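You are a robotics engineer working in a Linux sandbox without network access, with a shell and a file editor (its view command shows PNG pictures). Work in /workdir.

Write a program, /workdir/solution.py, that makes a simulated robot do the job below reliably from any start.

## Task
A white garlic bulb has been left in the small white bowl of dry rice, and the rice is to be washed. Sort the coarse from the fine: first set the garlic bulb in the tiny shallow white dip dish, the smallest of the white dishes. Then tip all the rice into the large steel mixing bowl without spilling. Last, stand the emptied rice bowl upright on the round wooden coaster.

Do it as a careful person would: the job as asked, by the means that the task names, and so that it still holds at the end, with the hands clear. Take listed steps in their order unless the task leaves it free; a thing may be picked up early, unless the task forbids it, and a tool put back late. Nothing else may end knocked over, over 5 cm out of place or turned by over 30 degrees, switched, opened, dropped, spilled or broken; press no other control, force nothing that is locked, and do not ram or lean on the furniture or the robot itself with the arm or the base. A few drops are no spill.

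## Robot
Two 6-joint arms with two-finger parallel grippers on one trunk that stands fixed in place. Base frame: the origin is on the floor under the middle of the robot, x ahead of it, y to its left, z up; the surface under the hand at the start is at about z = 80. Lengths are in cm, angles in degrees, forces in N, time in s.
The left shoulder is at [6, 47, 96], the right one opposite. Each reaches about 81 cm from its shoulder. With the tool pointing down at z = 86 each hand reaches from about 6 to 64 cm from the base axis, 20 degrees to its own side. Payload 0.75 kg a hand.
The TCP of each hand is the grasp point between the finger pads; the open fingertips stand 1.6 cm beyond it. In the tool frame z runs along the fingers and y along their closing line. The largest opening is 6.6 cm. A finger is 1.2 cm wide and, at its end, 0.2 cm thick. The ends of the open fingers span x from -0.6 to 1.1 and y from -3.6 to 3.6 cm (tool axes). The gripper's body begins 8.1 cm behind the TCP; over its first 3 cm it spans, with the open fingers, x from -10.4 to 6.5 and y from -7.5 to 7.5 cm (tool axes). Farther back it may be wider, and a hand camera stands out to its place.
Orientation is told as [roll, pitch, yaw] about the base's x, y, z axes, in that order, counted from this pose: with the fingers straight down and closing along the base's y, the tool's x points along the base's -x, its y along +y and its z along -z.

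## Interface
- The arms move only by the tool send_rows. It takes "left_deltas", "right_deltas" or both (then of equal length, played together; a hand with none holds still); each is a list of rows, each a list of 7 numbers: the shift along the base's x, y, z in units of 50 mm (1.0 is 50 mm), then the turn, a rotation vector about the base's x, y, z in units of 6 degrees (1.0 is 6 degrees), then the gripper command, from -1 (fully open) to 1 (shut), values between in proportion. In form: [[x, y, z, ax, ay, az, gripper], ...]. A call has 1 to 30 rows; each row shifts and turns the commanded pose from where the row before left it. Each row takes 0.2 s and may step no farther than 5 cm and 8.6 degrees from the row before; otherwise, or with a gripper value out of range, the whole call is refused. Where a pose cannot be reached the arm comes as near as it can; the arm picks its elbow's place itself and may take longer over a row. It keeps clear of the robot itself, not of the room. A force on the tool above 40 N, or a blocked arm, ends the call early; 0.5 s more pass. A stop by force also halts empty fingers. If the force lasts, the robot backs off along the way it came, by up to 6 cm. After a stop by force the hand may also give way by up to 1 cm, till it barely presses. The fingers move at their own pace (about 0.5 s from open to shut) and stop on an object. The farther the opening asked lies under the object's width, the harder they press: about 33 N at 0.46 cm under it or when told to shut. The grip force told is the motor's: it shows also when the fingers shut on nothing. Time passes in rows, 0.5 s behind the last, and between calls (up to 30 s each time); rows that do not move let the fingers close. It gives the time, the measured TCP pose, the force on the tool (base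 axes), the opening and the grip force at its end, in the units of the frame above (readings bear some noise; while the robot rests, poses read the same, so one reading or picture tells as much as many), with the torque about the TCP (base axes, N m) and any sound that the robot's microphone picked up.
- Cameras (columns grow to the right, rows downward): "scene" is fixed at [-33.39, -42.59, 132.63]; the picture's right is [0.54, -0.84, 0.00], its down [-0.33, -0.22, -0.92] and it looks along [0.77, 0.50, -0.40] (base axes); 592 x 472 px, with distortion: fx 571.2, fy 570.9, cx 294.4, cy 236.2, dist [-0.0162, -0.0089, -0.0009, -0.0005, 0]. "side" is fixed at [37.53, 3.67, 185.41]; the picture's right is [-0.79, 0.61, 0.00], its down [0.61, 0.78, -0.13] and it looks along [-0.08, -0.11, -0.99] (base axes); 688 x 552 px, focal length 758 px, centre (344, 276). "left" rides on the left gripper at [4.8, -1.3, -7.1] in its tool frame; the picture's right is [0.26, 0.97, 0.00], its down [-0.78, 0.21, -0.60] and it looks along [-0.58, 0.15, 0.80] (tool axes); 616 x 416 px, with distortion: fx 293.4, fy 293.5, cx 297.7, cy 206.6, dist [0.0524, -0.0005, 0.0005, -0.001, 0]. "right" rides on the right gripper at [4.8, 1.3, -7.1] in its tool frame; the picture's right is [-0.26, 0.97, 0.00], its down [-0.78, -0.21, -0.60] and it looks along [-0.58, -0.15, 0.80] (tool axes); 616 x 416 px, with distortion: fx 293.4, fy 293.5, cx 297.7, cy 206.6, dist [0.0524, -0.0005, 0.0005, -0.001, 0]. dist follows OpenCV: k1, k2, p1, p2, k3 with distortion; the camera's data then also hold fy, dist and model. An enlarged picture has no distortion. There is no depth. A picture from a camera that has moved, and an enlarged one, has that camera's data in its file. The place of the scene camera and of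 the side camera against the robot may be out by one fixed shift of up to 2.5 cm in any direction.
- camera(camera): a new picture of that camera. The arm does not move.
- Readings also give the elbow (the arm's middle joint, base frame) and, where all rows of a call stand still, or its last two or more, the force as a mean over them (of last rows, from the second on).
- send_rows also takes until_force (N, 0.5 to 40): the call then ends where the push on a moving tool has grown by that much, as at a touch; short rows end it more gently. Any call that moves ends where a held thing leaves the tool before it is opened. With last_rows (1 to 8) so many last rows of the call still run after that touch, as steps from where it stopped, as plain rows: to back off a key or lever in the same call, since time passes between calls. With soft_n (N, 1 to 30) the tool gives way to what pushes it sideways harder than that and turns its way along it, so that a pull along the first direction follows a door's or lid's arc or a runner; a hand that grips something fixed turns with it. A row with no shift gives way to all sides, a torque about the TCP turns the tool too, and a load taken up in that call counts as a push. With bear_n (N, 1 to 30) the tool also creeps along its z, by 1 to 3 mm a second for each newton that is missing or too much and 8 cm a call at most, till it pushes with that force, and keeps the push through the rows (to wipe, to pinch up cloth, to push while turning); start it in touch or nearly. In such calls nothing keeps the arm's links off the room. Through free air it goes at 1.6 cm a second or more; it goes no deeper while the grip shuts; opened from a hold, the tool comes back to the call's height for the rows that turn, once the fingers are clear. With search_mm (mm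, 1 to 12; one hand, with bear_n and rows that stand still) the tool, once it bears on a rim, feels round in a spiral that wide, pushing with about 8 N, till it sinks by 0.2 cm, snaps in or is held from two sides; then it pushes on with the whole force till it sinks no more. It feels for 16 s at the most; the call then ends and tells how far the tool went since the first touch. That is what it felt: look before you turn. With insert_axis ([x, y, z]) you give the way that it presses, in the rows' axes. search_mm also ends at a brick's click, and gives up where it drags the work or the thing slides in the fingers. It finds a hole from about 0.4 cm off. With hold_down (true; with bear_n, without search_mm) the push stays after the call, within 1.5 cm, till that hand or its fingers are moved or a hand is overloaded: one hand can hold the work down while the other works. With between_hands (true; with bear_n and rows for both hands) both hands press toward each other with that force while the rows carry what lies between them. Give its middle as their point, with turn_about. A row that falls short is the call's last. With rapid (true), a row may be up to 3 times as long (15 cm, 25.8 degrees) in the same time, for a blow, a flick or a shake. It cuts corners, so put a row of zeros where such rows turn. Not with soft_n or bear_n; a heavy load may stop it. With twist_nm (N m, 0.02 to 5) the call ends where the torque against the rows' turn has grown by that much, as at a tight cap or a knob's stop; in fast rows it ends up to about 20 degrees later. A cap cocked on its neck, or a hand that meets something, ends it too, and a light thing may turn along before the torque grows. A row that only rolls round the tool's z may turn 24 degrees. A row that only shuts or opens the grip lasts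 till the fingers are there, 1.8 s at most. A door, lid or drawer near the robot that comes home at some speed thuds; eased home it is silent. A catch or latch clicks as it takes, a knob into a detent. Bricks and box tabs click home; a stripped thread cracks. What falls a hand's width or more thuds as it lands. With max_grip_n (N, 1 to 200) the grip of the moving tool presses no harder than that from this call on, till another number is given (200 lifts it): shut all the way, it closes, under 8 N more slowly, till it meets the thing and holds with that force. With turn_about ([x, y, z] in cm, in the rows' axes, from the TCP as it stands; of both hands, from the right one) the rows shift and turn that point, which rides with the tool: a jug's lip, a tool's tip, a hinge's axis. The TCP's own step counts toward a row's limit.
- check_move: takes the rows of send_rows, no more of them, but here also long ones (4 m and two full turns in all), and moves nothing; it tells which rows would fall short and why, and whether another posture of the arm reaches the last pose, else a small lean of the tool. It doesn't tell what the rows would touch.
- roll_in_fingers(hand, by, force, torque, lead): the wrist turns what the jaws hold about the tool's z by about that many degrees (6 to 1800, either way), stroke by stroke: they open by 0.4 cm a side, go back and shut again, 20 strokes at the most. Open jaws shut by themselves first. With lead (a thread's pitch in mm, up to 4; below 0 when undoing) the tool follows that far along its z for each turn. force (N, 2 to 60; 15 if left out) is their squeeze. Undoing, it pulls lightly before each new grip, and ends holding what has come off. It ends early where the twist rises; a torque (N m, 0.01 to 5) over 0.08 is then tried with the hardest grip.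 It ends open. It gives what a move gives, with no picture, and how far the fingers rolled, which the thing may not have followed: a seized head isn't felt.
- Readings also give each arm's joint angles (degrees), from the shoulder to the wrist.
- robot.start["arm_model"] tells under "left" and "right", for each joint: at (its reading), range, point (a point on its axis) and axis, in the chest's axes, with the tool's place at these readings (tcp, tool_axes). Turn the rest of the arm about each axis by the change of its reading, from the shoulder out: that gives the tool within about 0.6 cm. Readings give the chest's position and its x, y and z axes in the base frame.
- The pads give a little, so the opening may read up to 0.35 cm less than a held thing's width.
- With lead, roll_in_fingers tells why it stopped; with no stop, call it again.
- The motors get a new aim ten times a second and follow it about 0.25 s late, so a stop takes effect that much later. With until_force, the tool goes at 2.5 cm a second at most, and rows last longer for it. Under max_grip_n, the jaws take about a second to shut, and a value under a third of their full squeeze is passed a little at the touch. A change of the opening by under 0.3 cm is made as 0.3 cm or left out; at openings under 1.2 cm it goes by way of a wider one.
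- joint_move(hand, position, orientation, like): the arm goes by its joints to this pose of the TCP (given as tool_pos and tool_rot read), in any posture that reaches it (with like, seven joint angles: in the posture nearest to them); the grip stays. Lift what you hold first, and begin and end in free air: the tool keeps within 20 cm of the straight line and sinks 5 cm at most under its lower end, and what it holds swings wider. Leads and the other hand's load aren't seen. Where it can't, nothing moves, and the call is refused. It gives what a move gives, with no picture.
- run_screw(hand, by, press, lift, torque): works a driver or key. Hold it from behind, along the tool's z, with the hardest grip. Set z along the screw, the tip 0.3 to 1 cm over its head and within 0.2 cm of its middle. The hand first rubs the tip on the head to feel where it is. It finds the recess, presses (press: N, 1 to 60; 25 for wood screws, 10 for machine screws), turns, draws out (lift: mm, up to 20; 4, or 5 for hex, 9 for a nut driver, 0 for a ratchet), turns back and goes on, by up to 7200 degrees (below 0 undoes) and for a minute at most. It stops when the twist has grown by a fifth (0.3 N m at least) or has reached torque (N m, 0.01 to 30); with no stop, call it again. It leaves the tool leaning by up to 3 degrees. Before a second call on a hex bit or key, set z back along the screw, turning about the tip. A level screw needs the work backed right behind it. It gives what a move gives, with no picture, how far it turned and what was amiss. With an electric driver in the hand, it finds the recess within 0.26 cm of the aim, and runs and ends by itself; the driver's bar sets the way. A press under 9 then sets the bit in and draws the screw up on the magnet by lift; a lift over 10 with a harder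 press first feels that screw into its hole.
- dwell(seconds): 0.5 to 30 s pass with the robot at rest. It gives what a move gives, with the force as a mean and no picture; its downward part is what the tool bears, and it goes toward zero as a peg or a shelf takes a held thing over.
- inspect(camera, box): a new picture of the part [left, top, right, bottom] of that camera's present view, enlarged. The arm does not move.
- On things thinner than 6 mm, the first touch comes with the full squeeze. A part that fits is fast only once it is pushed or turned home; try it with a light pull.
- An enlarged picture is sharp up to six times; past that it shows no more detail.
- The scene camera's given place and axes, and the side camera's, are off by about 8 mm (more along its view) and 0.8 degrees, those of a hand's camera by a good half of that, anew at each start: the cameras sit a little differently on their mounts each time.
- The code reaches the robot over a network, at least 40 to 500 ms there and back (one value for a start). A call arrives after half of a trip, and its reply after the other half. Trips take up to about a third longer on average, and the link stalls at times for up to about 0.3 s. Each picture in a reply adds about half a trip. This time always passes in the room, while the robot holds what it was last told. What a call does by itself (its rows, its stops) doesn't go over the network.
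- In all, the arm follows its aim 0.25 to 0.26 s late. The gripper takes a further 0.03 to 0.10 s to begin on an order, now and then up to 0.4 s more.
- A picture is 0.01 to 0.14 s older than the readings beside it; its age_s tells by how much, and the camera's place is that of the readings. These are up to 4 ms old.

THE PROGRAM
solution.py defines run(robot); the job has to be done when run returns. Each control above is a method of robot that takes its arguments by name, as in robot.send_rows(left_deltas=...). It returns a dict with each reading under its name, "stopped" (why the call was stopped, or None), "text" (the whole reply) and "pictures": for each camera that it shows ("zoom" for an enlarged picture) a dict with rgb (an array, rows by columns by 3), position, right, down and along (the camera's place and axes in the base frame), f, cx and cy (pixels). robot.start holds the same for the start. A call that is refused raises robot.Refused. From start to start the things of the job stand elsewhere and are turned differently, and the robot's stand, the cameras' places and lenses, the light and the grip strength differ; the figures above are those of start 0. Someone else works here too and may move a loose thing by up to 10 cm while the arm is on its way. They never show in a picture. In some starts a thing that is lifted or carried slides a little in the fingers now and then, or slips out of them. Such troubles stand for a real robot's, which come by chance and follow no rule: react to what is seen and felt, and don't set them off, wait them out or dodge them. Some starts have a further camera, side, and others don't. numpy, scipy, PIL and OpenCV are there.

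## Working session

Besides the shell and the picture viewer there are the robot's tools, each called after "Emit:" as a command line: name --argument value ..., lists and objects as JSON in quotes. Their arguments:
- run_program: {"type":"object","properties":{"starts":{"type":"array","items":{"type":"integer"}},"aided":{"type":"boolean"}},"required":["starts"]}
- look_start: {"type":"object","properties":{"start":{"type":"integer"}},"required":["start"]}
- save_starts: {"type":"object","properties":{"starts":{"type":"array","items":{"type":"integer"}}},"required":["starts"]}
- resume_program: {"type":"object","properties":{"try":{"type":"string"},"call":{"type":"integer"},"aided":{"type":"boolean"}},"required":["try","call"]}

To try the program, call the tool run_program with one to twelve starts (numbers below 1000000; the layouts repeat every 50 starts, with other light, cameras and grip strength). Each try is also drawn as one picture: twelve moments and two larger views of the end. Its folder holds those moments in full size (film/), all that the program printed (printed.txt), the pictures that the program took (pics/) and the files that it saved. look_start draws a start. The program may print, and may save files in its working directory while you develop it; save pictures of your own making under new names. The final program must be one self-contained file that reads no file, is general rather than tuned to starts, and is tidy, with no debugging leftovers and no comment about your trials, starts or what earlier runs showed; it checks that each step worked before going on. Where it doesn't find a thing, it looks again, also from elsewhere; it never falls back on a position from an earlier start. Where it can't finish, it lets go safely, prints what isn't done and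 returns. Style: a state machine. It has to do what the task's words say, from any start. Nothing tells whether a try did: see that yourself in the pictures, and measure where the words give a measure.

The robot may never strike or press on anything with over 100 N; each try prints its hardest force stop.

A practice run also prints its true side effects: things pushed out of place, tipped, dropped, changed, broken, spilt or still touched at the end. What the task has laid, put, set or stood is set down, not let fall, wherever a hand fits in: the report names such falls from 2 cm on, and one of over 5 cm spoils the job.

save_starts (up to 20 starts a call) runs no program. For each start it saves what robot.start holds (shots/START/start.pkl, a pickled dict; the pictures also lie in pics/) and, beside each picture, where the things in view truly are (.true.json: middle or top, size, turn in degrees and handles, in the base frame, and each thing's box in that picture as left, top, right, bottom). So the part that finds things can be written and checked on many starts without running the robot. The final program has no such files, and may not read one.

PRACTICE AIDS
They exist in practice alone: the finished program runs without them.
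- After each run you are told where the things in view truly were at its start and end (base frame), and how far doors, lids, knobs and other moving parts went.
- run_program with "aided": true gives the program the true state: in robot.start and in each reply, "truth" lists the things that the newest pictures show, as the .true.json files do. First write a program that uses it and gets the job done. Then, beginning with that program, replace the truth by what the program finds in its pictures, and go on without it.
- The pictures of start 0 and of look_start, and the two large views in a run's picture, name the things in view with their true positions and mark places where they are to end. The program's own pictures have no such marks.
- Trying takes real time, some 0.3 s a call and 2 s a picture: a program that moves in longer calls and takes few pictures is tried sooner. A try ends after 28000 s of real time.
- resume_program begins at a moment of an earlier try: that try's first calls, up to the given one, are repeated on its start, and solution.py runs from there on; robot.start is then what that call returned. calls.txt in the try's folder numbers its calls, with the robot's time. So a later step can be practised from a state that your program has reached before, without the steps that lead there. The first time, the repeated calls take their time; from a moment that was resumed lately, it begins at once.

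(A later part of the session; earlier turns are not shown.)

```bash
cd /workdir; cat src/p0_head.py src/p1_geom.py src/p2_view.py
```

```text
"""Garlic into the dip dish, rice into the steel bowl, rice bowl onto the coaster.

The arms' readings are a few degrees off, so every picture of a hand camera is
located on the speckled counter top, and the camera's mount is measured on the
fingertips. All poses are in that counter frame: cm, degrees, the top at z = 80.
"""
from collections import namedtuple

import cv2
import numpy as np
from scipy.ndimage import gaussian_filter1d, map_coordinates
from scipy.optimize import least_squares
from scipy.spatial import KDTree
from scipy.spatial.transform import Rotation

TOP = 80.0
UP = np.array([0.0, 0.0, 1.0])
TOOL_DOWN = np.diag([-1.0, 1.0, -1.0])
PAD = np.array([0.43, 0.0, 1.0])    # the middle of the finger pads in the tool frame
FULL_OPENING = 6.6
HOVER = 97.0        # the TCP's height on the way from one thing to the next
CARRY = 95.5        # the least height of the rice bowl and of its hand over the steel bowl
FEW_GRAINS = 2.0    # square cm of rice under which a bowl counts as empty
HEAP = 22.0         # square cm of rice from which it counts as poured
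IMPOSSIBLE = 100.0  # the cost of a path that leaves the arm's range or hits a thing

# A round thing: its outer radius, its height, the width of the bright lip along its rim,
# and the least score with which it counts as seen.
Kind = namedtuple("Kind", "name radius height lip least_score")
BOWL = Kind("rice bowl", 5.8, 5.7, 0.65, 0.43)
DISH = Kind("dip dish", 4.25, 3.0, 0.55, 0.43)
STEEL = Kind("steel bowl", 13.1, 12.5, 1.2, 0.35)
COASTER = Kind("coaster", 5.3, 1.4, None, 0.65)
GARLIC = Kind("garlic bulb", 2.8, 5.8, None, 0.5)


# ------------------------------------------------------------------ geometry

def turn(rotvec):
    """Rotation matrix (or matrices) of a rotation vector in degrees."""
    matrices = Rotation.from_rotvec(np.reshape(rotvec, (-1, 3)), degrees=True).as_matrix()
    return matrices.reshape(np.shape(rotvec) + (3,))


def rotvec_of(matrix):
    rotvecs = Rotation.from_matrix(np.reshape(matrix, (-1, 3, 3))).as_rotvec(degrees=True)
    return rotvecs.reshape(np.shape(matrix)[:-1])


def about(axis, angle):
    return turn(np.multiply.outer(angle, np.eye(3)["xyz".index(axis)]))


def heading(angle):
    """Level unit vector(s) at this angle from the x axis."""
    a = np.radians(angle)
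    return np.stack([np.cos(a), np.sin(a), np.zeros_like(a)], -1)


def bearing(vector):
    return np.degrees(np.arctan2(vector[..., 1], vector[..., 0]))


def wrap(angle):
    return (angle + 180.0) % 360.0 - 180.0


def at_height(point, z):
    return np.array([point[0], point[1], z])


def apart(a, b):
    return float(np.hypot(a[0] - b[0], a[1] - b[1]))


def ring(radius, z, count=12):
    return radius * heading(np.arange(count) * 360.0 / count) + z * UP


def lattice(*axes):
    return np.stack(np.meshgrid(*axes), -1).reshape(-1, len(axes)).astype(float)


def nearest_rotation(matrix):
    u, _, vt = np.linalg.svd(matrix)
    return u @ vt


class Pose(namedtuple("Pose", "p R")):
    """A place and its axes (the columns of R), or a stack of such."""

    def __matmul__(self, other):
        return Pose(self.p + (self.R @ other.p[..., None])[..., 0], self.R @ other.R)

    def inverse(self):
        return Pose(-self.R.T @ self.p, self.R.T)

    def carry(self, points):
        return self.p[..., None, :] + np.asarray(points) @ np.swapaxes(self.R, -1, -2)

    def shifted(self, shift):
        return Pose(self.p + shift, self.R)

    def toward(self, other, share):
        return Pose(self.p + share * (other.p - self.p),
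                    turn(share * rotvec_of(other.R @ np.swapaxes(self.R, -1, -2))) @ self.R)

    def backed(self, z):
        """The pose drawn back along its own z axis to this height."""
        along = self.R[..., 2]
        return self.shifted(along * ((z - self.p[..., 2]) / along[..., 2])[..., None])

    def pick(self, index):
        return Pose(self.p[index], self.R[index])

    def distance(self, other):
        """How far away the other pose is, in cm and in degrees."""
        return np.linalg.norm(other.p - self.p), np.linalg.norm(rotvec_of(other.R @ self.R.T))


def path_through(*poses):
    """Poses on the straight ways between stacks of poses, along a new last axis."""
    ends = [Pose(pose.p[..., None, :], pose.R[..., None, :, :]) for pose in poses]
    legs = [a.toward(b, np.linspace(0, 1, 6)[:, None]) for a, b in zip(ends, ends[1:])]
    return Pose(np.concatenate([leg.p for leg in legs], -2), np.concatenate([leg.R for leg in legs], -3))


def leaning(yaw, lean):
    """The tool's axes when it points down and, by the lean, forward in the direction of the yaw."""
    return about("z", yaw) @ about("y", -lean) @ TOOL_DOWN


# Corners of bodies round the hand (tool frame), the garlic (from the pads) and the rice bowl (from its foot).
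HAND_BODY = np.array(
    [(x, side * y, z) for x, y in ((-10.4, 3), (-7, 3), (-3.5, 7.5), (3.5, 7.5), (6.5, 3))
     for side in (1, -1) for z in (-8.1, -11.5)]
    + [(x, y, -4.0) for x in (-2.0, 2.4) for y in (-4.5, 4.5)] + [(6.5, 0, -6.0)]
    + [*ring(4.5, -16.0, 6), *ring(4.5, -21.0, 6)])
GARLIC_BODY = np.concatenate([ring(1.2, -3.4), ring(2.4, -1.5), ring(2.9, 0.0), ring(1.9, 1.6)])
BOWL_BODY = np.concatenate([ring(6.0, 5.8), ring(5.5, 3.3), ring(4.5, 1.5), ring(2.8, 0.0)])


class Arm:
    """Waist, shoulder, elbow and a three-joint wrist; all angles are 0 with the arm straight up."""

    def __init__(self, model, chest):
        shoulder, elbow, wrist = (np.array(model["point"][i]) for i in (1, 3, 5))
        tcp = np.array(model["tcp"])
        self.shoulder = shoulder + chest
        self.upper = np.linalg.norm(elbow - shoulder)
        self.fore = np.linalg.norm(wrist - elbow)
        self.hand = np.linalg.norm(tcp - wrist)
        self.start = Pose(tcp + chest, nearest_rotation(np.array(model["tool_axes"]).T))
        used = [0, 1, 3, 4, 5, 6]
        self.limits = np.array(model["range"])[used]
        zero = self.angles(self.start) - np.array(model["at"])[used]
        self.limits[[1, 2, 4]] += zero[[1, 2, 4], None]

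    def wrist(self, pose):
        return pose.p - self.hand * pose.R[..., 2]

    def angles(self, pose):
        """Joint angles of one pose, or of a stack of poses."""
        reach = self.wrist(pose) - self.shoulder
        out, up = np.hypot(reach[..., 0], reach[..., 1]), reach[..., 2]
        cosine = (out ** 2 + up ** 2 - self.upper ** 2 - self.fore ** 2) / (2 * self.upper * self.fore)
        bend = np.arccos(np.clip(cosine, -1, 1))
        lean = np.arctan2(out, up) - np.arctan2(self.fore * np.sin(bend), self.upper + self.fore * np.cos(bend))
        waist, lean, bend = bearing(reach), np.degrees(lean), np.degrees(bend)
        w = np.swapaxes(about("z", waist) @ about("y", lean + bend), -1, -2) @ pose.R
        wrist = np.degrees([np.arctan2(w[..., 1, 2], w[..., 0, 2]),
                            np.arccos(np.clip(w[..., 2, 2], -1, 1)),
                            np.arctan2(w[..., 2, 1], -w[..., 2, 0])])
        return np.stack([waist, lean, bend, *wrist], -1)

    def pose(self, q):
        upper = about("z", q[0]) @ about("y", q[1])
        fore = upper @ about("y", q[2])
        tool = fore @ about("z", q[3]) @ about("y", q[4]) @ about("z", q[5])
        return Pose(self.shoulder + self.upper * upper[:, 2] + self.fore * fore[:, 2] + self.hand * tool[:, 2], tool)

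    def skeleton(self, pose):
        """Points along the upper arm and the forearm at one pose, or at a stack of poses."""
        q = self.angles(pose)
        elbow = self.shoulder + self.upper * (about("z", q[..., 0]) @ about("y", q[..., 1]))[..., None, :, 2]
        share = np.linspace(0, 1, 7)[:, None]
        return np.concatenate([elbow + share * (end - elbow)
                               for end in (self.shoulder, self.wrist(pose)[..., None, :])], -2)

    def slack(self, pose):
        """What is left of the joints' ranges and of the elbow's bend at a pose, roughly in cm."""
        q = self.angles(pose)
        joints = np.minimum(q - self.limits[:, 0], self.limits[:, 1] - q).min(-1) / 5
        return np.minimum(joints, (q[..., 2] - 25) / 12)


# ------------------------------------------------------------------ pictures

def sample(image, uv):
    return map_coordinates(image, [uv[..., 1], uv[..., 0]], order=1, mode="nearest")


def blur(image, sigma):
    return cv2.GaussianBlur(image, (0, 0), sigma)


def told_pose(picture):
    axes = np.array([picture["right"], picture["down"], picture["along"]]).T
    return Pose(np.array(picture["position"], float), nearest_rotation(axes))


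class Lens:
    def __init__(self, picture):
        f = picture["f"]
        self.matrix = np.array([[f, 0, picture["cx"]], [0, picture.get("fy", f), picture["cy"]], [0, 0, 1.0]])
        self.dist = np.array(picture.get("dist", np.zeros(5)), float)

    def pixels(self, points):
        """Pixels of points that are given in the camera's axes."""
        depth = np.maximum(points[..., 2], 1e-3)
        x, y = np.clip(points[..., 0] / depth, -3, 3), np.clip(points[..., 1] / depth, -3, 3)
        k1, k2, p1, p2, _ = self.dist
        r2 = x * x + y * y
        radial = 1 + k1 * r2 + k2 * np.minimum(r2, 2) ** 2
        x, y = (x * radial + 2 * p1 * x * y + p2 * (r2 + 2 * x * x),
                y * radial + 2 * p2 * x * y + p1 * (r2 + 2 * y * y))
        return np.stack([x, y], -1) * np.diag(self.matrix)[:2] + self.matrix[:2, 2]


class Grid:
    """A level raster over a part of the counter."""

    def __init__(self, low, high, step):
        self.low, self.step = np.floor(np.array(low[:2]) / step) * step, step
        columns, rows = np.ceil((np.array(high[:2]) - self.low) / step).astype(int)
        self.shape = (rows, columns)

    @classmethod
    def around(cls, centre, half, step):
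        return cls(np.array(centre[:2]) - half, np.array(centre[:2]) + half, step)

    def points(self, z):
        rows, columns = np.indices(self.shape)
        return np.stack([self.low[0] + columns * self.step, self.low[1] + rows * self.step,
                         np.full(self.shape, z)], -1)

    def distances(self, centre):
        return np.linalg.norm(self.points(0.0)[..., :2] - centre[:2], axis=-1)

    def place(self, cell):
        return self.low + np.asarray(cell, float) * self.step

    def best(self, score):
        row, column = np.unravel_index(np.argmax(score), self.shape)
        return self.place((column, row)), float(score[row, column])


class View:
    """A hand camera's picture, with the camera's pose and the pixels that nothing on the hand hides."""

    def __init__(self, picture, pose):
        self.rgb = picture["rgb"].astype(np.float32)
        self.grey = cv2.cvtColor(self.rgb, cv2.COLOR_RGB2GRAY)
        self.light = np.log(self.grey + 10)
        self.lens = Lens(picture)
        self.pose = pose
        self.clear = np.ones(self.grey.shape, np.uint8)

    def pixels(self, points):
        return self.lens.pixels((np.asarray(points) - self.pose.p) @ self.pose.R)

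    def hide(self, points):
        """Leave out the convex body with these corners."""
        ahead = (points - self.pose.p) @ self.pose.R[:, 2] > 0.5
        if ahead.sum() >= 3:
            cv2.fillConvexPoly(self.clear, cv2.convexHull(self.pixels(points[ahead]).astype(np.int32)), 0)

    def shows(self, points):
        uv = self.pixels(points)
        return map_coordinates(self.clear, [uv[..., 1], uv[..., 0]], order=0) > 0

    def plan(self, image, grid, z):
        """The image as seen straight down onto the level z, and where it is valid."""
        points = grid.points(z)
        uv = self.pixels(points).astype(np.float32)
        ray = points - self.pose.p
        steep = -ray[..., 2] > 0.3 * np.linalg.norm(ray, axis=-1)
        valid = cv2.remap(self.clear, uv, None, cv2.INTER_NEAREST) & steep
        return cv2.remap(image, uv, None, cv2.INTER_LINEAR, borderMode=cv2.BORDER_REPLICATE), valid


def finger_outline():
    """Points on the three edges that outline each open finger, the edges' directions, and the finger's side."""
    near, far = np.array([0.93, 3.29, 1.6]), np.array([-0.07, 3.27, 1.6])
    edges = [(near + 2.5 * np.array([0.21, 0.40, -1]), near, 32), (near, far, 8),
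             (far, far + 3 * np.array([-0.326, 0.079, -1]), 32)]
    rows = [(np.array([1, side, 1]) * (a + t * (b - a)), np.array([1, side, 1]) * (b - a), side)
            for side in (1, -1) for a, b, count in edges for t in np.linspace(0.11, 0.89, count)]
    return [np.array(column) for column in zip(*rows)]


def finger_corners(opening, side):
    """Corners of a convex body round one finger, in the tool frame."""
    sections = [(1.8, -0.3, 1.15, 0.4), (-1.5, -1.3, 1.85, 1.6), (-3.5, -2.0, 2.4, 3.6), (-6.3, -2.0, 2.0, 3.6)]
    return np.array([(x, side * (opening / 2 + y), z) for z, x0, x1, thick in sections
                     for x in (x0, x1) for y in (-0.2, thick)])


def measure_mount(views, nominal):
    """The camera's pose in the tool frame, from the outline of the dark, open fingers; None if it isn't seen."""
    lens = views[0].lens
    image = np.max([view.grey for view in views], axis=0)
    points, along, side = finger_outline()

    def mount(x):
        return Pose(nominal.p + x[:3], turn(x[3:]) @ nominal.R)

    def outline(x):
        camera = mount(x)
        uv = lens.pixels((points - camera.p) @ camera.R)
        tangent = lens.pixels((points + 0.02 * along - camera.p) @ camera.R) - uv
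        tangent /= np.linalg.norm(tangent, axis=1, keepdims=True)
        return uv, np.stack([-tangent[:, 1], tangent[:, 0]], 1) * side[:, None]

    across = np.arange(-1.3, 1.31, 0.08)
    shifts = np.stack(np.meshgrid(across, across, np.arange(-1.5, 1.51, 0.15)), -1).reshape(-1, 3) @ nominal.R.T
    uv = lens.pixels((points - nominal.p - shifts[:, None]) @ nominal.R)
    outward = outline(np.zeros(6))[1]
    light = np.log(blur(image, 1.0) + 10)
    contrast = np.clip(sample(light, uv + 2.5 * outward) - sample(light, uv - 2.5 * outward), -0.5, 0.7).mean(1)
    if contrast.max() < 0.35:
        return None
    x = np.r_[shifts[contrast.argmax()], 0, 0, 0]
    for span in (5, 3, 2):
        uv, outward = outline(x)
        offsets = np.arange(-span - 2, span + 2.01, 0.25)
        profile = sample(image, uv[:, None] + outward[:, None] * offsets[:, None])
        profile = profile.reshape(-1, 4, len(offsets)).mean(1)
        slope = gaussian_filter1d(profile, 3, axis=1, order=1) / np.sqrt(profile + 10)
        edge = uv + outward * np.repeat(offsets[slope[:, 8:-8].argmax(1) + 8], 4)[:, None]

        def misfit(x):
            off = ((outline(x)[0] - edge) * outward).sum(1).reshape(-1, 4).mean(1)
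            return np.r_[off / 0.4, x[:3] / 2, x[3:] / 0.8]

        x = least_squares(misfit, x, loss="cauchy").x
    return mount(x)


class Counter:
    """A map of the counter top's speckles, on which pictures are located."""

    Spots = namedtuple("Spots", "places rays looks")
    MIN_MATCHES = 15

    def __init__(self):
        self.sift = cv2.SIFT_create(1500, contrastThreshold=0.02)
        self.sheets = []

    @staticmethod
    def onto_top(pose, rays):
        way = rays @ pose.R.T
        return pose.p[:2] + way[:, :2] * ((TOP - pose.p[2]) / way[:, 2:])

    def spots(self, view):
        grid = Grid.around(view.pose.p + 12 * view.pose.R[:, 2], 30, 0.1)
        plan, valid = view.plan(view.grey, grid, TOP)
        keys, looks = self.sift.detectAndCompute(plan.astype(np.uint8), cv2.erode(valid, np.ones((9, 9))))
        places = grid.place(np.array([key.pt for key in keys]).reshape(-1, 2))
        rays = (np.c_[places, np.full(len(places), TOP)] - view.pose.p) @ view.pose.R
        return self.Spots(places, rays, looks)

    def match(self, a, b, within):
        """Indices of the spots that two sheets share and that lie in one plane."""
        if min(len(a.places), len(b.places)) < self.MIN_MATCHES:
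            return None
        pairs = np.array([(m.queryIdx, m.trainIdx) for m, second in cv2.BFMatcher().knnMatch(a.looks, b.looks, k=2)
                          if m.distance < 0.78 * second.distance], int).reshape(-1, 2)
        pairs = pairs[np.linalg.norm(a.places[pairs[:, 0]] - b.places[pairs[:, 1]], axis=1) < within]
        if len(pairs) < self.MIN_MATCHES:
            return None
        _, flat = cv2.findHomography(a.places[pairs[:, 0]], b.places[pairs[:, 1]], cv2.RANSAC, 0.12)
        if flat is None or flat.sum() < self.MIN_MATCHES:
            return None
        pairs = pairs[flat.ravel() > 0]
        return pairs[:: 1 + len(pairs) // 80].T

    def build(self, groups):
        """Locate the first views on each other; each group is of one hand and has much the same error."""
        views = [view for group in groups for view in group]
        owner = [i for i, group in enumerate(groups) for _ in group]
        sheets = [self.spots(view) for view in views]
        links = [(i, j, sheets[i].rays[pairs[0]], sheets[j].rays[pairs[1]])
                 for i in range(len(views)) for j in range(i)
                 if (pairs := self.match(sheets[i], sheets[j], 9.0)) is not None]

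        def poses(x):
            own = x.reshape(-1, 6)[:len(views)]
            return [Pose(view.pose.p + d, R @ view.pose.R) for view, d, R in zip(views, own[:, :3], turn(own[:, 3:]))]

        def misfit(x, spread):
            now = poses(x)
            own, common = np.split(x.reshape(-1, 6), [len(views)])
            gaps = [(self.onto_top(now[i], a) - self.onto_top(now[j], b)) * 30 / (now[i].p[2] - TOP)
                    for i, j, a, b in links]
            gaps = np.concatenate(gaps + [np.zeros((0, 2))]).ravel() / spread
            return np.r_[gaps / (1 + gaps ** 2) ** 0.25, ((own - common[owner]) / np.repeat([0.15, 0.6], 3)).ravel(),
                         (common / np.repeat([0.8, 4.0], 3)).ravel()]

        x = np.zeros(6 * (len(views) + len(groups)))
        for spread in (0.4, 0.06):
            x = least_squares(misfit, x, args=(spread,), max_nfev=15).x
        for view, pose, sheet in zip(views, poses(x), sheets):
            view.pose = pose
            self.sheets.append(sheet._replace(places=self.onto_top(pose, sheet.rays)))
        return len(links)

    def locate(self, view, remember):
        """Put the view's pose right; False if too little of the known counter shows."""
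        sheet = self.spots(view)
        found = [(sheet.rays[pairs[0]], known.places[pairs[1]]) for known in self.sheets
                 if (pairs := self.match(sheet, known, 5.0)) is not None]
        if not found:
            return False
        rays, places = (np.concatenate(column) for column in zip(*found))

        def pose(x):
            return Pose(view.pose.p + x[:3], turn(x[3:]) @ view.pose.R)

        def misfit(x, spread):
            gaps = (self.onto_top(pose(x), rays) - places).ravel() / spread
            return np.r_[gaps, x[:3] / 0.7, x[3:] / 1.5]

        x = np.zeros(6)
        for spread in (0.5, 0.08):
            x = least_squares(misfit, x, args=(spread,), loss="soft_l1").x
        agreeing = np.linalg.norm(self.onto_top(pose(x), rays) - places, axis=1) < 0.15
        if agreeing.sum() < max(25, 0.5 * len(rays)) or np.linalg.norm(x[:3]) > 3 or np.linalg.norm(x[3:]) > 8:
            return False
        view.pose = pose(x)
        if remember and len(self.sheets) < 16:
            self.sheets.append(sheet._replace(places=self.onto_top(view.pose, sheet.rays)))
        return True
```

```bash
cd /workdir; cat src/p4_hand.py src/p5_plan.py
```

```text
# ------------------------------------------------------------------ a hand

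class Trouble(Exception):
    """A step could not be done as planned."""


class Hopeless(Exception):
    """The job cannot be finished."""


class Load:
    """What a hand holds. The grip is the tool's pose in the thing's own frame, the height the TCP's on the way."""

    def __init__(self, kind, grip, taken_at, height):
        self.kind, self.height = kind, height
        self.planned = self.grip = grip
        self.origin = taken_at @ grip.inverse()
        self.slide = 0.0

    @property
    def body(self):
        return self.grip.inverse().carry(BOWL_BODY if self.kind is BOWL else GARLIC_BODY)

    def fits(self, opening):
        return 0.08 < opening < 1.2 if self.kind is BOWL else 4.0 < opening < 6.3

    def follow(self, view, mount):
        if self.kind is BOWL:
            self.grip, self.slide = measure_grip(view, mount, self.planned) or (self.grip, self.slide)


class Hand:
    """Moves one arm in the counter frame, making up for the error of its readings and for its joints' friction."""

    FRICTION = np.array([0.13, 1.1, 0.4, 0.05, 0.18, 0.05])
    MOST_SAG = np.array([0.9, 1.5, 4.0, 4.0, 4.0, 4.0])     # along, across and up the arm's plane, and about these
    SETTLING_ROWS = 4

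    def __init__(self, robot, side, counter):
        self.robot, self.side, self.counter = robot, side, counter
        self.sign = 1 if side == "left" else -1
        self.reply = robot.start
        self.arm = Arm(robot.start["arm_model"][side], np.array(robot.start["chest position"]))
        self.told_mount = self.mount = self.arm.start.inverse() @ told_pose(robot.start["pictures"][side])
        self.shift, self.tilt = np.zeros(3), np.eye(3)
        self.command = self.reading
        self.sag, self.sense = np.zeros(6), np.zeros(6)
        self.grip = -1.0
        self.load = None
        self.home = Pose(np.array([30.0, 50.0 * self.sign, 116.0]), TOOL_DOWN)

    @property
    def reading(self):
        rotation = Rotation.from_euler("xyz", self.reply[self.side + "_tool_rot"], degrees=True)
        return Pose(np.array(self.reply[self.side + "_tool_pos"], float), rotation.as_matrix() @ TOOL_DOWN)

    @property
    def pose(self):
        reading = self.reading
        return Pose(reading.p + self.shift, self.tilt @ reading.R)

    @property
    def opening(self):
        return self.reply[self.side + "_width"]

    def as_read(self, pose):
        return Pose(pose.p - self.shift, self.tilt.T @ pose.R)

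    def slack(self, pose):
        return self.arm.slack(self.as_read(pose))

    def view_of(self, picture):
        """The picture with the camera's presumed pose, and what the tool read when it was taken."""
        reading = told_pose(picture) @ self.told_mount.inverse()
        tool = Pose(reading.p + self.shift, self.tilt @ reading.R)
        view = View(picture, tool @ self.mount)
        for side in (1, -1):
            view.hide(tool.carry(finger_corners(self.opening, side)))
        return view, reading

    def adopt(self, view, reading):
        tool = view.pose @ self.mount.inverse()
        self.shift, self.tilt = tool.p - reading.p, tool.R @ reading.R.T

    def picture(self):
        return self.robot.camera(camera=self.side)["pictures"][self.side]

    def look(self, remember=False, hidden=()):
        """Take a picture, less the hidden bodies, and learn from it where the hand and its load truly are."""
        view, reading = self.view_of(self.picture())
        if self.load is not None:
            self.load.follow(view, self.mount)
            view.hide(self.pose.carry(self.load.body))
        for body in hidden:
            view.hide(body)
        view.located = self.counter.locate(view, remember)
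        if view.located:
            self.adopt(view, reading)
        return view

    def send(self, commands, **options):
        """Play commanded poses, one a row; more slowly where the arm is stretched, as friction then reads high."""
        rows = []
        for command in commands:
            shift, spin = command.p - self.command.p, rotvec_of(command.R @ self.command.R.T)
            bends = [self.arm.angles(pose)[2] for pose in (self.command, command)]
            elbow = abs(bends[1] - bends[0]) / max(min(bends), 25)
            parts = int(max(np.linalg.norm(shift) / 4.8, np.linalg.norm(spin) / 8.4, 14 * elbow)) + 1
            rows += [[float(v) for v in (*shift / parts / 5, *spin / parts / 6, self.grip)]] * parts
            self.command = command
        for first in range(0, len(rows), 30):
            self.reply = self.robot.send_rows(**{self.side + "_deltas": rows[first:first + 30]}, **options)
            if self.reply["stopped"] or "out of reach" in self.reply["text"]:
                self.command, self.sag, self.sense = self.reading, np.zeros(6), np.zeros(6)
                raise Trouble(f"the {self.side} arm fell short: {self.reply['stopped'] or 'out of reach'}")

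    def move(self, *goals, pace=3.0, spin=6.0, free=True):
        """Go through the goals at so many cm and degrees a row. In free air, learn from what is left over."""
        steps, last = [], self.pose
        for goal in goals:
            far, turned = last.distance(goal)
            count = max(1, int(np.ceil(max(far / pace, turned / spin))))
            steps += [last.toward(goal, (i + 1) / count) for i in range(count)]
            last = goal
        before, commands = self.arm.angles(self.reading), []
        for step in steps:
            q = self.arm.angles(self.as_read(step))
            change = wrap(q - before)
            moving = np.abs(change) > 0.08
            self.sense = np.where(moving, np.sign(change), self.sense)
            before = np.where(moving, q, before)
            aim, plane = self.arm.pose(q + self.FRICTION * self.sense), about("z", q[0])
            commands.append(Pose(aim.p + plane @ self.sag[:3], turn(plane @ self.sag[3:]) @ aim.R))
        self.send(commands + commands[-1:] * self.SETTLING_ROWS)
        if free:
            wanted, reached = self.arm.pose(q), self.reading
            left_over = np.ravel([wanted.p - reached.p, rotvec_of(wanted.R @ reached.R.T)] @ plane)
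            self.sag = np.clip(self.sag + np.clip(left_over, -2, 2), -self.MOST_SAG, self.MOST_SAG)

    def arc_to(self, goal):
        """Poses on the way to the goal by the joints, which keeps them in range."""
        low, high = self.arm.limits.T + [[3], [-3]]
        start, end = self.arm.angles(self.reading), np.clip(self.arm.angles(self.as_read(goal)), low, high)
        count = int(np.abs(end - start).max() / 5) + 1
        steps = [self.arm.pose(q) for q in np.linspace(start, end, count + 1)[1:]]
        return [Pose(step.p + self.shift, self.tilt @ step.R) for step in steps]

    def swing(self, goal):
        """Go from one pose high above the things to another."""
        self.move(*self.arc_to(goal), pace=4.0, spin=7.5)

    def withdraw(self):
        """Draw back along the fingers to the height at which the hand travels."""
        pose = self.pose
        if pose.p[2] < HOVER - 1 and pose.R[2, 2] < -0.5:
            self.move(pose.backed(min(pose.p[2] + 3, HOVER)), pace=0.8)
            self.move(pose.backed(HOVER), pace=2.0)

    def park(self):
        if self.pose.distance(self.home)[0] > 4:
            self.withdraw()
            self.swing(self.home)

    def rise(self):
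        """Lift the load straight up to the height for carrying it."""
        pose = self.pose
        if pose.p[2] < self.load.height - 0.5:
            self.move(pose.shifted(UP * (self.load.height - pose.p[2])), pace=0.8)

    def lower(self, goal):
        """Come down to the goal in two steps; the first takes up the play in the joints."""
        self.move(goal.shifted(UP * 1.0), pace=0.8)
        self.move(goal, pace=0.4)

    def set_down(self, stand):
        """Lower the load onto this pose of its own, and a little past it, until the hand feels it bear."""
        self.move((stand @ self.load.grip).shifted(UP * 3.5), pace=1.0)
        self.look()
        goal = stand @ self.load.grip
        self.move(goal.shifted(UP * 2.0), pace=0.7)
        self.move(goal.shifted(UP * 1.1), pace=0.5)
        for height in (0.7, 0.3, -0.1, -0.5, -0.8):
            aim = goal.shifted(UP * height)
            self.move(aim, pace=0.4, free=False)
            if self.pose.p[2] - aim.p[2] > 0.55:
                break
        self.move(self.pose, free=False)

    def set_opening(self, opening, force=200):
        self.grip = 1 - 2 * min(opening, FULL_OPENING) / FULL_OPENING
        self.send([self.command] * (5 if force < 200 else 3), max_grip_n=force)

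    def holds(self):
        """Whether the fingers stand as they do with the load between them."""
        return self.load is not None and self.load.fits(self.opening)

# ------------------------------------------------------------------ choosing poses

YAWS = np.arange(-180.0, 180.0, 10.0)
TILTS = np.arange(55.0, 126.0, 10.0)
# Leans of the grip on the rice bowl, and their costs. A steep grip has little of the fingers on the wall;
# in a flat one, a bowl that slides along the fingers is jerked sideways against its rice.
RIM_LEANS = {25: 1.5, 35: 0.0, 45: 4.5}


def strain(hand, path, body, things):
    """The cost of how near paths of the tool come to the arm's limits, a straight wrist and the things."""
    q = hand.arm.angles(hand.as_read(path))
    spares = [hand.slack(path), (q[..., 4] - 8) / 5, (60 - np.abs(np.diff(q, axis=-2)).max(-1)) / 5]
    points = path.carry(body) if things else None
    for kind, place in things.items():
        beside = np.linalg.norm(points[..., :2] - place[:2], axis=-1) - kind.radius
        spares.append(np.maximum(beside, points[..., 2] - place[2] - kind.height).min(-1))
    least = np.array([spare.min(-1) for spare in spares])
    return (np.maximum(2.5 - least, 0) ** 2 + IMPOSSIBLE * (least < 0)).sum(0)


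def hull_points(hand, poses):
    """Points on the arm, the hand and its load at each of these poses."""
    body = [*HAND_BODY, PAD, *(hand.load.body if hand.load else ())]
    return np.concatenate([part for pose in poses
                           for part in (hand.arm.skeleton(hand.as_read(pose)), pose.carry(body))])


def views_from_above(hand, target):
    """Poses from which the hand's camera looks down on the target, the best first."""
    shoulder = hand.arm.shoulder
    way, far = bearing(target - shoulder), apart(target, shoulder)
    for short, reach, across, z in ((2.5, 53, 0, 101), (6, 47, 0, 110), (10, 46, 8, 108), (10, 46, -8, 108)):
        place = at_height(shoulder + heading(way) * min(far - short, reach) + heading(way + 90) * across, z)
        slant = np.degrees(np.arctan2(apart(place, target), place[2] - target[2]))
        yield Pose(place, leaning(bearing(target - place), max(slant - 8, 0)))


def views_from_aside(hand, steel, busy):
    """Poses, clear of the other arm's busy points, from which the hand's camera sees the steel bowl, the best first."""
    places = lattice([24, 32, 40], hand.sign * np.arange(-12, 56, 6), [112, 118, 124, 130])
    way = steel + UP * STEEL.height - places
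    level = np.hypot(way[:, 0], way[:, 1])
    slant = np.degrees(np.arctan2(level, -way[:, 2]))
    lean = np.maximum(slant - 25, 0)
    poses = Pose(places, leaning(bearing(way) - bearing(TOOL_DOWN @ hand.mount.R[:, 2]), lean))
    eyes, arm = (poses @ hand.mount).p[:, None, None], KDTree(busy)
    sight_lines = eyes + (steel + ring(STEEL.radius, STEEL.height)[:, None] - eyes) * np.linspace(0.2, 1, 20)[:, None]
    hidden = (arm.query(sight_lines)[0].min(-1) < 3.5).mean(-1)
    cost = 0.04 * np.linalg.norm(way, axis=1) + 0.1 * np.maximum(slant, 35) + 0.15 * np.maximum(20 - level, 0) + 8 * hidden
    tried = []
    for i in np.argsort(cost):
        pose = poses.pick(i)
        fresh = len(tried) < 4 and all(np.linalg.norm(pose.p - place) > 10 for place in tried)
        if fresh and hand.slack(pose) > 1 and arm.query(hull_points(hand, hand.arc_to(pose)))[0].min() > 13:
            tried.append(pose.p)
            yield pose


def plan_peek(hand, view, kind, foot, above, things):
    """A pose near the given one at which the camera of this view sees the thing past the fingers and the load."""
    x, y, yaw, lean = lattice(np.arange(-10, 3, 2), np.arange(-10, 11, 2), [-30, 0, 30], [0, 15, 30]).T
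    upright = np.cross(above.R[:, 2], -UP)
    axes = about("z", yaw) @ turn(np.outer(lean, upright / max(np.linalg.norm(upright), 0.5))) @ above.R
    poses = Pose(above.p + np.c_[x, y, 0.05 * lean], axes)
    cameras = poses @ hand.mount
    outline = (foot + ring(kind.radius + 1, kind.height, 24) - cameras.p[:, None]) @ cameras.R
    shown = view.shows(view.pose.carry(outline)).mean(-1)
    cost = strain(hand, path_through(above, poses), np.concatenate([HAND_BODY, hand.load.body]), things)
    cost += 0.3 * np.hypot(x, y) + 0.03 * (np.abs(yaw) + lean) - 12 * np.minimum(shown, 0.8)
    return poses.pick(cost.argmin())


def plan_pinch(hand, point, things, yaw_wish=None):
    """The cheapest pose with the pads round the point and a level closing line, and its cost."""
    yaw, lean = (grid.ravel() for grid in np.meshgrid(YAWS, np.arange(0.0, 51.0, 5.0)))
    axes = leaning(yaw, lean)
    poses = Pose(point - axes @ PAD, axes)
    cost = strain(hand, path_through(poses, poses.backed(HOVER)), HAND_BODY, things)
    cost += 0.08 * lean + 0.01 * np.abs(wrap(yaw - bearing(point - hand.arm.shoulder)))
    if yaw_wish is not None:
        cost += 4 * np.sin(np.radians(yaw - yaw_wish)) ** 2
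    return cost.min(), poses.pick(cost.argmin())


def rim_grip(lean):
    """The tool's pose in the rice bowl's frame: one finger inside the wall, one outside, leaning along the rim."""
    axes = about("y", 12.0) @ about("x", lean) @ about("z", 90 * np.sign(lean)) @ TOOL_DOWN
    middle = np.array([5.5, -0.005 * lean, BOWL.height - 1.05])
    return Pose(middle - axes @ [PAD[0], 0, 1.6 - 1.05 / np.cos(np.radians(lean))], axes)


def laden_body(grip):
    return np.concatenate([HAND_BODY, grip.inverse().carry(BOWL_BODY)])


def raised(hand, stand, foot):
    """The tool's pose when the bowl is lifted from this foot to its carrying height, a little toward the shoulder."""
    return stand.shifted(UP * (CARRY - foot[2]) + 4 * heading(bearing(hand.arm.shoulder - foot)))


def plan_stand(hand, grip, foot, link, things):
    """The cheapest tool pose with the bowl standing at the foot, on a way to or from the link pose, and its cost."""
    poses = Pose(foot, about("z", YAWS)) @ grip
    cost = strain(hand, path_through(poses, raised(hand, poses, foot), link), laden_body(grip), things)
    cost += strain(hand, path_through(poses, poses.backed(HOVER)), HAND_BODY, things)
    away_from_robot = np.maximum(hand.arm.wrist(poses)[:, 0] - foot[0] + 4, 0)
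    cost += 0.5 * away_from_robot + 0.002 * np.linalg.norm(rotvec_of(poses.R @ link.R.T), axis=-1)
    return cost.min(), poses.pick(cost.argmin())


def plan_pours(hand, grip, steel):
    """The cheapest ways to tip the bowl over the steel bowl, each as its cost and a tool pose for every tilt."""
    lip, way, short = (grid.reshape(-1, 1) for grid in np.meshgrid(np.arange(120.0, 241.0, 10.0), YAWS, [0, 2, 4, 6]))
    axes = about("z", way) @ about("y", TILTS) @ about("z", -lip)
    spot = steel - 1.5 * heading(way) + short[..., None] * heading(bearing(hand.arm.shoulder - steel))
    bowls = Pose(spot, axes) @ Pose(-BOWL.radius * heading(lip) - BOWL.height * UP, np.eye(3))
    tools = bowls @ grip
    lift = CARRY - tools.p[..., 2] - (tools.R[..., 2, :] @ laden_body(grip).T).min(-1)
    tools = tools.shifted(UP * lift[..., None])
    fall = steel[2] + lift[:, -2] - CARRY
    cost = strain(hand, tools, None, {}) + 0.15 * (np.linalg.norm(spot - steel, axis=-1)[:, 0] - 1.5) ** 2
    cost += 0.04 * fall ** 2 + 0.01 * np.abs(lip[:, 0] - 180)
    return [(cost[i], tools.pick(i)) for i in np.argsort(cost)[:8]]


def plan_grip(hands, bowl, steel, coaster, things):
    """The hand, the grip and the tool's pose on the bowl with which the rest of the job is easiest, and its cost."""
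    plans = []
    for hand in hands:
        for lean in (*RIM_LEANS, *-np.array(list(RIM_LEANS))):
            grip = rim_grip(lean)
            for cost, pour in plan_pours(hand, grip, steel)[:3]:
                taking, pose = plan_stand(hand, grip, bowl, pour.pick(0), things)
                leaving, _ = plan_stand(hand, grip, coaster, pour.pick(0), things)
                plans.append((cost + taking + leaving + RIM_LEANS[abs(lean)], hand, grip, pose))
    return min(plans, key=lambda plan: plan[0])
```

```bash
cd /workdir; cat src/p6_job.py
```

```text
# ------------------------------------------------------------------ the job

class Job:
    """The state machine. Each state is a method that returns the next state, or None at the end."""

    MOST_VISITS = 6
    MOST_REGRIPS = 2
    RIM_OPENING = 3.2

    def __init__(self, robot):
        self.robot = robot
        self.counter = Counter()
        self.hands = [Hand(robot, side, self.counter) for side in ("right", "left")]
        self.hand = self.hands[0]
        self.views = []
        self.where = {}
        self.doubted = set()
        self.regrips = 0
        self.garlic_in_dish = self.bowl_empty = self.rice_in_steel = self.bowl_on_coaster = False

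    def run(self):
        state, visits = self.survey, {}
        while state is not None:
            visits[state] = visits.get(state, 0) + 1
            try:
                if visits[state] > self.MOST_VISITS * (3 if state in (self.review, self.recover) else 1):
                    raise Hopeless(f"{state.__name__} keeps failing")
                state = state()
            except (Trouble, self.robot.Refused) as trouble:
                print(f"{state.__name__}: {trouble}")
                state = self.recover
            except Hopeless as reason:
                print(f"Giving up: {reason}")
                self.let_go()
                state = None
        steps = {"set the garlic in the dip dish": self.garlic_in_dish,
                 "tip the rice into the steel bowl": self.bowl_empty and self.rice_in_steel,
                 "stand the rice bowl on the coaster": self.bowl_on_coaster}
        left = [step for step, done in steps.items() if not done]
        print("Not done: " + "; ".join(left) if left else "Done.")

    # ---- helpers

    @property
    def watcher(self):
        return self.hands[self.hand is self.hands[0]]

    def use(self, hand):
        """Work with this hand; the other one gets out of its way."""
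        self.hand = hand
        self.watcher.park()
        return hand

    def nearest_hand(self, place):
        return min(self.hands, key=lambda hand: apart(hand.arm.shoulder, place) - 5 * (hand is self.hand))

    def known(self, *kinds):
        return {kind: self.where[kind] for kind in kinds if kind in self.where}

    def spot(self, kind, view):
        """Whether the view shows the thing near its last place; if so, its place is put right."""
        last, others = self.where[kind], self.known(STEEL) if kind is not STEEL else {}
        grid = Grid.around(last, 17 + kind.radius, 0.1 if kind is GARLIC else 0.2)
        foot = sight([view], kind, grid, others, last) if view.located else None
        if foot is not None:
            self.where[kind] = foot
            self.doubted.discard(kind)
        return foot is not None

    def find(self, kind):
        """Look for the thing with an empty hand, from several places if need be, until it is seen from above."""
        for _ in range(2):
            last = self.where[kind]
            hand = self.use(self.nearest_hand(last))
            hand.withdraw()
            for pose in views_from_above(hand, last + UP * kind.height * 0.8):
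                hand.swing(pose)
                view = hand.look(remember=True)
                if self.spot(kind, view):
                    break
            else:
                raise Trouble(f"the {kind.name} is not to be seen")
            if apart(last, self.where[kind]) < 2.5:
                break
        return view

    def peek(self, kind, pose, things):
        """Look past the load for the thing that it is to be set on at this pose; False if the thing isn't seen."""
        hand = self.hand
        view = hand.look()
        for height in (7, 15):
            hand.move(plan_peek(hand, view, kind, self.where[kind], pose.shifted(UP * height), things), pace=1.5)
            view = hand.look()
            self.check_load()
            if self.spot(kind, view):
                return True
        self.doubted.add(kind)
        return False

    def watch(self):
        """A view of the free hand's camera, less what the laden hand hides."""
        worker = self.hand
        return self.watcher.look(hidden=[worker.pose.carry(body) for body in (HAND_BODY, worker.load.body)])

    def watch_steel(self, path):
        """The free hand's view of the steel bowl, from a place clear of the laden hand's path; None if it has none."""
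        for pose in views_from_aside(self.watcher, self.where[STEEL], hull_points(self.hand, path)):
            self.watcher.swing(pose)
            view = self.watch()
            if self.spot(STEEL, view):
                return view
        self.doubted.add(STEEL)
        return None

    def approach(self, kind, pose, height):
        """Come to just short of a pose for gripping; returns the pose as the thing's place there asks for it."""
        hand, last = self.hand, self.where[kind]
        hand.swing(pose.backed(HOVER))
        hand.look()
        hand.move(pose.backed(pose.p[2] + height), pace=1.5)
        view = hand.look()
        if kind is GARLIC:
            foot = sight([view], kind, Grid.around(last, 5, 0.1), {})
        else:
            foot = fit_rim(view, kind, last)
        if foot is None or apart(foot, last) > 1.2:
            raise Trouble(f"the {kind.name} is not where it was")
        self.where[kind] = foot
        pose = pose.shifted(foot - last)
        hand.move(pose.backed(pose.p[2] + 2), pace=0.7)
        return pose

    def pinch_garlic(self, pose):
        self.hand.move(pose, pace=0.4)
        self.hand.set_opening(0.0, force=15)
        self.hand.load = Load(GARLIC, Pose(-PAD, np.eye(3)), pose, TOP + 11)
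        self.check_load()

    def check_load(self):
        if not self.hand.holds():
            raise Trouble(f"the {self.hand.load.kind.name} is not in the hand")

    def needs_regrip(self, slide):
        """Whether the bowl has slid so far in the fingers that it had better be taken anew before the pour."""
        self.check_load()
        self.hand.look()
        needed = self.hand.load.slide > slide and not self.bowl_empty and self.regrips < self.MOST_REGRIPS
        if needed:
            print("The rice bowl has slid in the fingers; taking it anew.")
            self.regrips += 1
        return needed

    def release(self, opening):
        hand = self.hand
        hand.load = None
        hand.set_opening(opening)
        hand.withdraw()
        hand.set_opening(FULL_OPENING)

    def let_go(self):
        """Put back whatever is held, and take both hands away."""
        for step in (self.watcher.park, self.put_back, self.hand.park):
            try:
                step()
            except (Trouble, self.robot.Refused) as trouble:
                print(f"let_go: {trouble}")

    # ---- states

    def survey(self):
        """Measure the cameras' mounts, map the counter and find the things on it."""
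        groups, last_views = [], []
        for hand in self.hands:
            self.use(hand)
            pictures = [self.robot.start["pictures"][hand.side]]
            for x, y, z in ((29, 33, 112), (34, 21, 107), (29, 9, 109)):
                hand.move(Pose(np.array([x, y * hand.sign, z], float), TOOL_DOWN))
                pictures.append(hand.picture())
            hand.mount = measure_mount([hand.view_of(p)[0] for p in pictures], hand.told_mount) or hand.told_mount
            views, readings = zip(*map(hand.view_of, pictures))
            groups.append(views)
            last_views.append((views[-1], readings[-1]))
        self.counter.build(groups)
        for hand, last in zip(self.hands, last_views):
            hand.adopt(*last)
        self.views = [view for group in groups for view in group]
        return self.search

    def search(self):
        """Find the four round things in the survey's pictures, taking more of them for as long as one is missing."""
        grid = Grid((12, -55), (72, 55), 0.2)
        further = [(hand, np.array([x, y * hand.sign, z], float)) for hand in self.hands
                   for x, y, z in ((40, 30, 106), (40, 10, 104), (22, 14, 116), (24, 48, 114))]
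        while True:
            for kind in (STEEL, COASTER, BOWL, DISH):
                if kind not in self.where:
                    foot = sight(self.views, kind, grid, self.known(STEEL, BOWL))
                    if foot is not None:
                        self.where[kind] = foot
            missing = [kind.name for kind in (STEEL, COASTER, BOWL, DISH) if kind not in self.where]
            if not missing:
                self.where[GARLIC] = self.where[BOWL]
                self.use(self.hands[0])
                return self.review
            if not further:
                raise Hopeless("not found: " + ", ".join(missing))
            hand, place = further.pop(0)
            self.use(hand).swing(Pose(place, leaning(-20.0 * hand.sign, 10.0)))
            view = hand.look(remember=True)
            self.views += [view] * view.located

    def review(self):
        """See how far the job has got, and choose the next step."""
        for kind in list(self.doubted):
            self.find(kind)
        self.garlic_in_dish = garlic_in(self.find(DISH), DISH, self.where[DISH]) is not None
        if not self.garlic_in_dish:
            return self.seek_garlic
        self.where[GARLIC] = self.where[DISH]
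        area = rice_area(self.find(BOWL), BOWL, self.where[BOWL])
        if area is None:
            raise Trouble("the inside of the rice bowl is not to be seen")
        foot, self.bowl_empty = self.where[BOWL], area < FEW_GRAINS
        self.bowl_on_coaster = self.bowl_empty and foot[2] > TOP and apart(foot, self.where[COASTER]) < 1.5
        return self.finish if self.bowl_on_coaster else self.take_bowl

    def seek_garlic(self):
        """Find the garlic: in the rice bowl or, if it has slipped, on the counter."""
        place = garlic_in(self.find(BOWL), BOWL, self.where[BOWL])
        if place is None:
            self.find(GARLIC)
        else:
            self.where[GARLIC] = place
        return self.take_garlic if apart(self.where[GARLIC], self.where[DISH]) > DISH.radius - 1.5 else self.review

    def take_garlic(self):
        garlic, bowl = self.where[GARLIC], self.where[BOWL]
        in_bowl, off = apart(garlic, bowl) < BOWL.radius, apart(garlic, bowl)
        things, yaw_wish = self.known(STEEL, BOWL, DISH), None
        point = at_height(garlic, TOP + 1.9)
        if in_bowl:
            del things[BOWL]
            share = 0.0 if off < 0.5 else min(1.0, 1.5 / off)
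            point = at_height(bowl + share * (garlic - bowl), TOP + 3.05)
            yaw_wish = bearing(garlic - bowl) if off > 0.8 else None
        plans = []
        for hand in self.hands:
            cost, pose = plan_pinch(hand, point, things, yaw_wish)
            plans.append((cost + plan_pinch(hand, self.where[DISH] + UP * 2.6, self.known(STEEL, BOWL))[0], hand, pose))
        cost, hand, pose = min(plans, key=lambda plan: plan[0])
        if cost >= IMPOSSIBLE:
            raise Hopeless("no hand reaches both the garlic and the dip dish")
        self.use(hand)
        pose = self.approach(BOWL if in_bowl else GARLIC, pose, 5)
        self.pinch_garlic(pose)
        if in_bowl:
            # A first grip also pinches grains. Lift, lay the bulb on top of the rice, and take it clean.
            hand.move(pose.shifted(UP * 3.2), pace=0.7)
            self.check_load()
            hand.lower(pose.shifted(UP * 1.15))
            hand.load = None
            hand.set_opening(hand.opening + 0.8)
            self.pinch_garlic(pose.shifted(UP * 0.5))
        hand.rise()
        self.check_load()
        return self.put_garlic

    def put_garlic(self):
        hand, dish, things = self.hand, self.where[DISH], self.known(STEEL, BOWL)
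        cost, pose = plan_pinch(hand, at_height(dish, TOP + 3.05), things)
        if cost >= IMPOSSIBLE or not self.peek(DISH, pose, things):
            return self.put_back
        if apart(dish, self.where[DISH]) > 1.5:
            return self.put_garlic
        pose = pose.shifted(self.where[DISH] - dish)
        hand.move(pose.shifted(UP * 4), pace=1.0)
        hand.look()
        hand.lower(pose)
        self.check_load()
        self.release(hand.opening + 0.6)
        return self.review

    def take_bowl(self):
        bowl, things = self.where[BOWL], self.known(STEEL, DISH, GARLIC)
        cost, hand, grip, pose = plan_grip(self.hands, bowl, self.where[STEEL],
                                           self.where[COASTER] + UP * COASTER.height, things)
        if cost >= IMPOSSIBLE:
            raise Hopeless("no hand reaches both the rice bowl and the steel bowl")
        self.use(hand).set_opening(self.RIM_OPENING)
        pose = self.approach(BOWL, pose, 6)
        hand.move(pose, pace=0.6)
        hand.set_opening(1.3)
        hand.set_opening(0.0)
        lifted = raised(hand, pose, bowl)
        hand.load = Load(BOWL, grip, pose, lifted.p[2])
        self.check_load()
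        for goal, pace in ((pose.shifted(UP * 3), 0.5), (lifted, 1.2)):
            hand.move(goal, pace=pace)
            if self.needs_regrip(0.6):
                return self.put_back
        return self.stand_bowl if self.bowl_empty else self.pour

    def pour(self):
        hand, steel = self.hand, self.where[STEEL]
        pours = [(cost + strain(hand, path_through(hand.pose, pour.pick(0)), None, {}), pour)
                 for cost, pour in plan_pours(hand, hand.load.grip, steel)]
        cost, pour = min(pours, key=lambda plan: plan[0])
        if cost >= IMPOSSIBLE:
            return self.put_back
        poses = [pour.pick(i) for i in range(len(TILTS))]
        hand.move(poses[0].shifted(UP * 1.0), pace=1.5, spin=4.0)
        hand.move(poses[0])
        following = self.put_back
        if not self.needs_regrip(1.0) and (view := self.watch_steel(poses)):
            following = self.pour if apart(steel, self.where[STEEL]) > 2.0 else self.tip(poses, view)
        self.watcher.park()
        return following

    def tip(self, poses, before):
        """Tip the bowl through the poses and back; returns the next state by what then shows in the steel bowl."""
        for part in (poses[1:5], poses[5:]):
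            self.hand.move(*part, pace=0.8, spin=2.0)
            self.check_load()
        self.robot.dwell(seconds=1.5)
        self.hand.move(*poses[-2::-1], pace=2.0, spin=5.0)
        self.check_load()
        area = rice_area(self.watch(), STEEL, self.where[STEEL], before)
        self.rice_in_steel = area is not None and area > HEAP
        self.bowl_empty = self.rice_in_steel or area is None
        return self.stand_bowl if self.bowl_empty else self.put_back

    def stand_bowl(self):
        hand, coaster, things = self.hand, self.where[COASTER], self.known(STEEL, DISH, GARLIC)
        foot, grip = coaster + UP * COASTER.height, hand.load.grip
        cost, pose = plan_stand(hand, grip, foot, hand.pose, things)
        if cost >= IMPOSSIBLE:
            return self.put_back
        hand.move(raised(hand, pose, foot), pace=2.0, spin=5.0)
        if not self.peek(COASTER, pose, things):
            return self.put_back
        if apart(coaster, self.where[COASTER]) > 1.5:
            return self.stand_bowl
        stand = (pose @ grip.inverse()).shifted(self.where[COASTER] - coaster)
        hand.set_down(stand)
        self.check_load()
        self.where[BOWL] = stand.p
        self.release(self.RIM_OPENING)
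        return self.review

    def put_back(self):
        """Return the load to where it was taken, so that a free hand can look round and take it anew."""
        hand, load = self.hand, self.hand.load
        if hand.holds():
            pose = load.origin @ load.grip
            if apart(hand.pose.p, pose.p) > 2.5:
                hand.rise()
                over = raised(hand, pose, load.origin.p) if load.kind is BOWL else pose.backed(load.height)
                hand.move(over, pace=1.5, spin=4.0)
            if load.kind is GARLIC:
                hand.lower(pose.shifted(UP * 0.5))
            else:
                hand.set_down(load.origin)
            self.release(hand.opening + 0.8 if load.kind is GARLIC else self.RIM_OPENING)
        return self.review if hand.load is None else self.recover

    def recover(self):
        """After a mishap: go on with what is still held, or free the hand and look at how things stand."""
        hand = self.hand
        self.watcher.park()
        if hand.holds():
            hand.rise()
            if hand.load.kind is GARLIC:
                return self.put_garlic
            return self.stand_bowl if self.bowl_empty else self.pour
        if hand.load is not None:
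            self.where[hand.load.kind] = at_height(hand.pose.p, TOP)
        self.release(max(hand.opening, self.RIM_OPENING))
        return self.review if GARLIC in self.where else self.survey

    def finish(self):
        if not self.rice_in_steel:
            self.rice_in_steel = (rice_area(self.find(STEEL), STEEL, self.where[STEEL]) or 0.0) > HEAP
        self.hand.park()
        self.watcher.park()


def run(robot):
    Job(robot).run()
```

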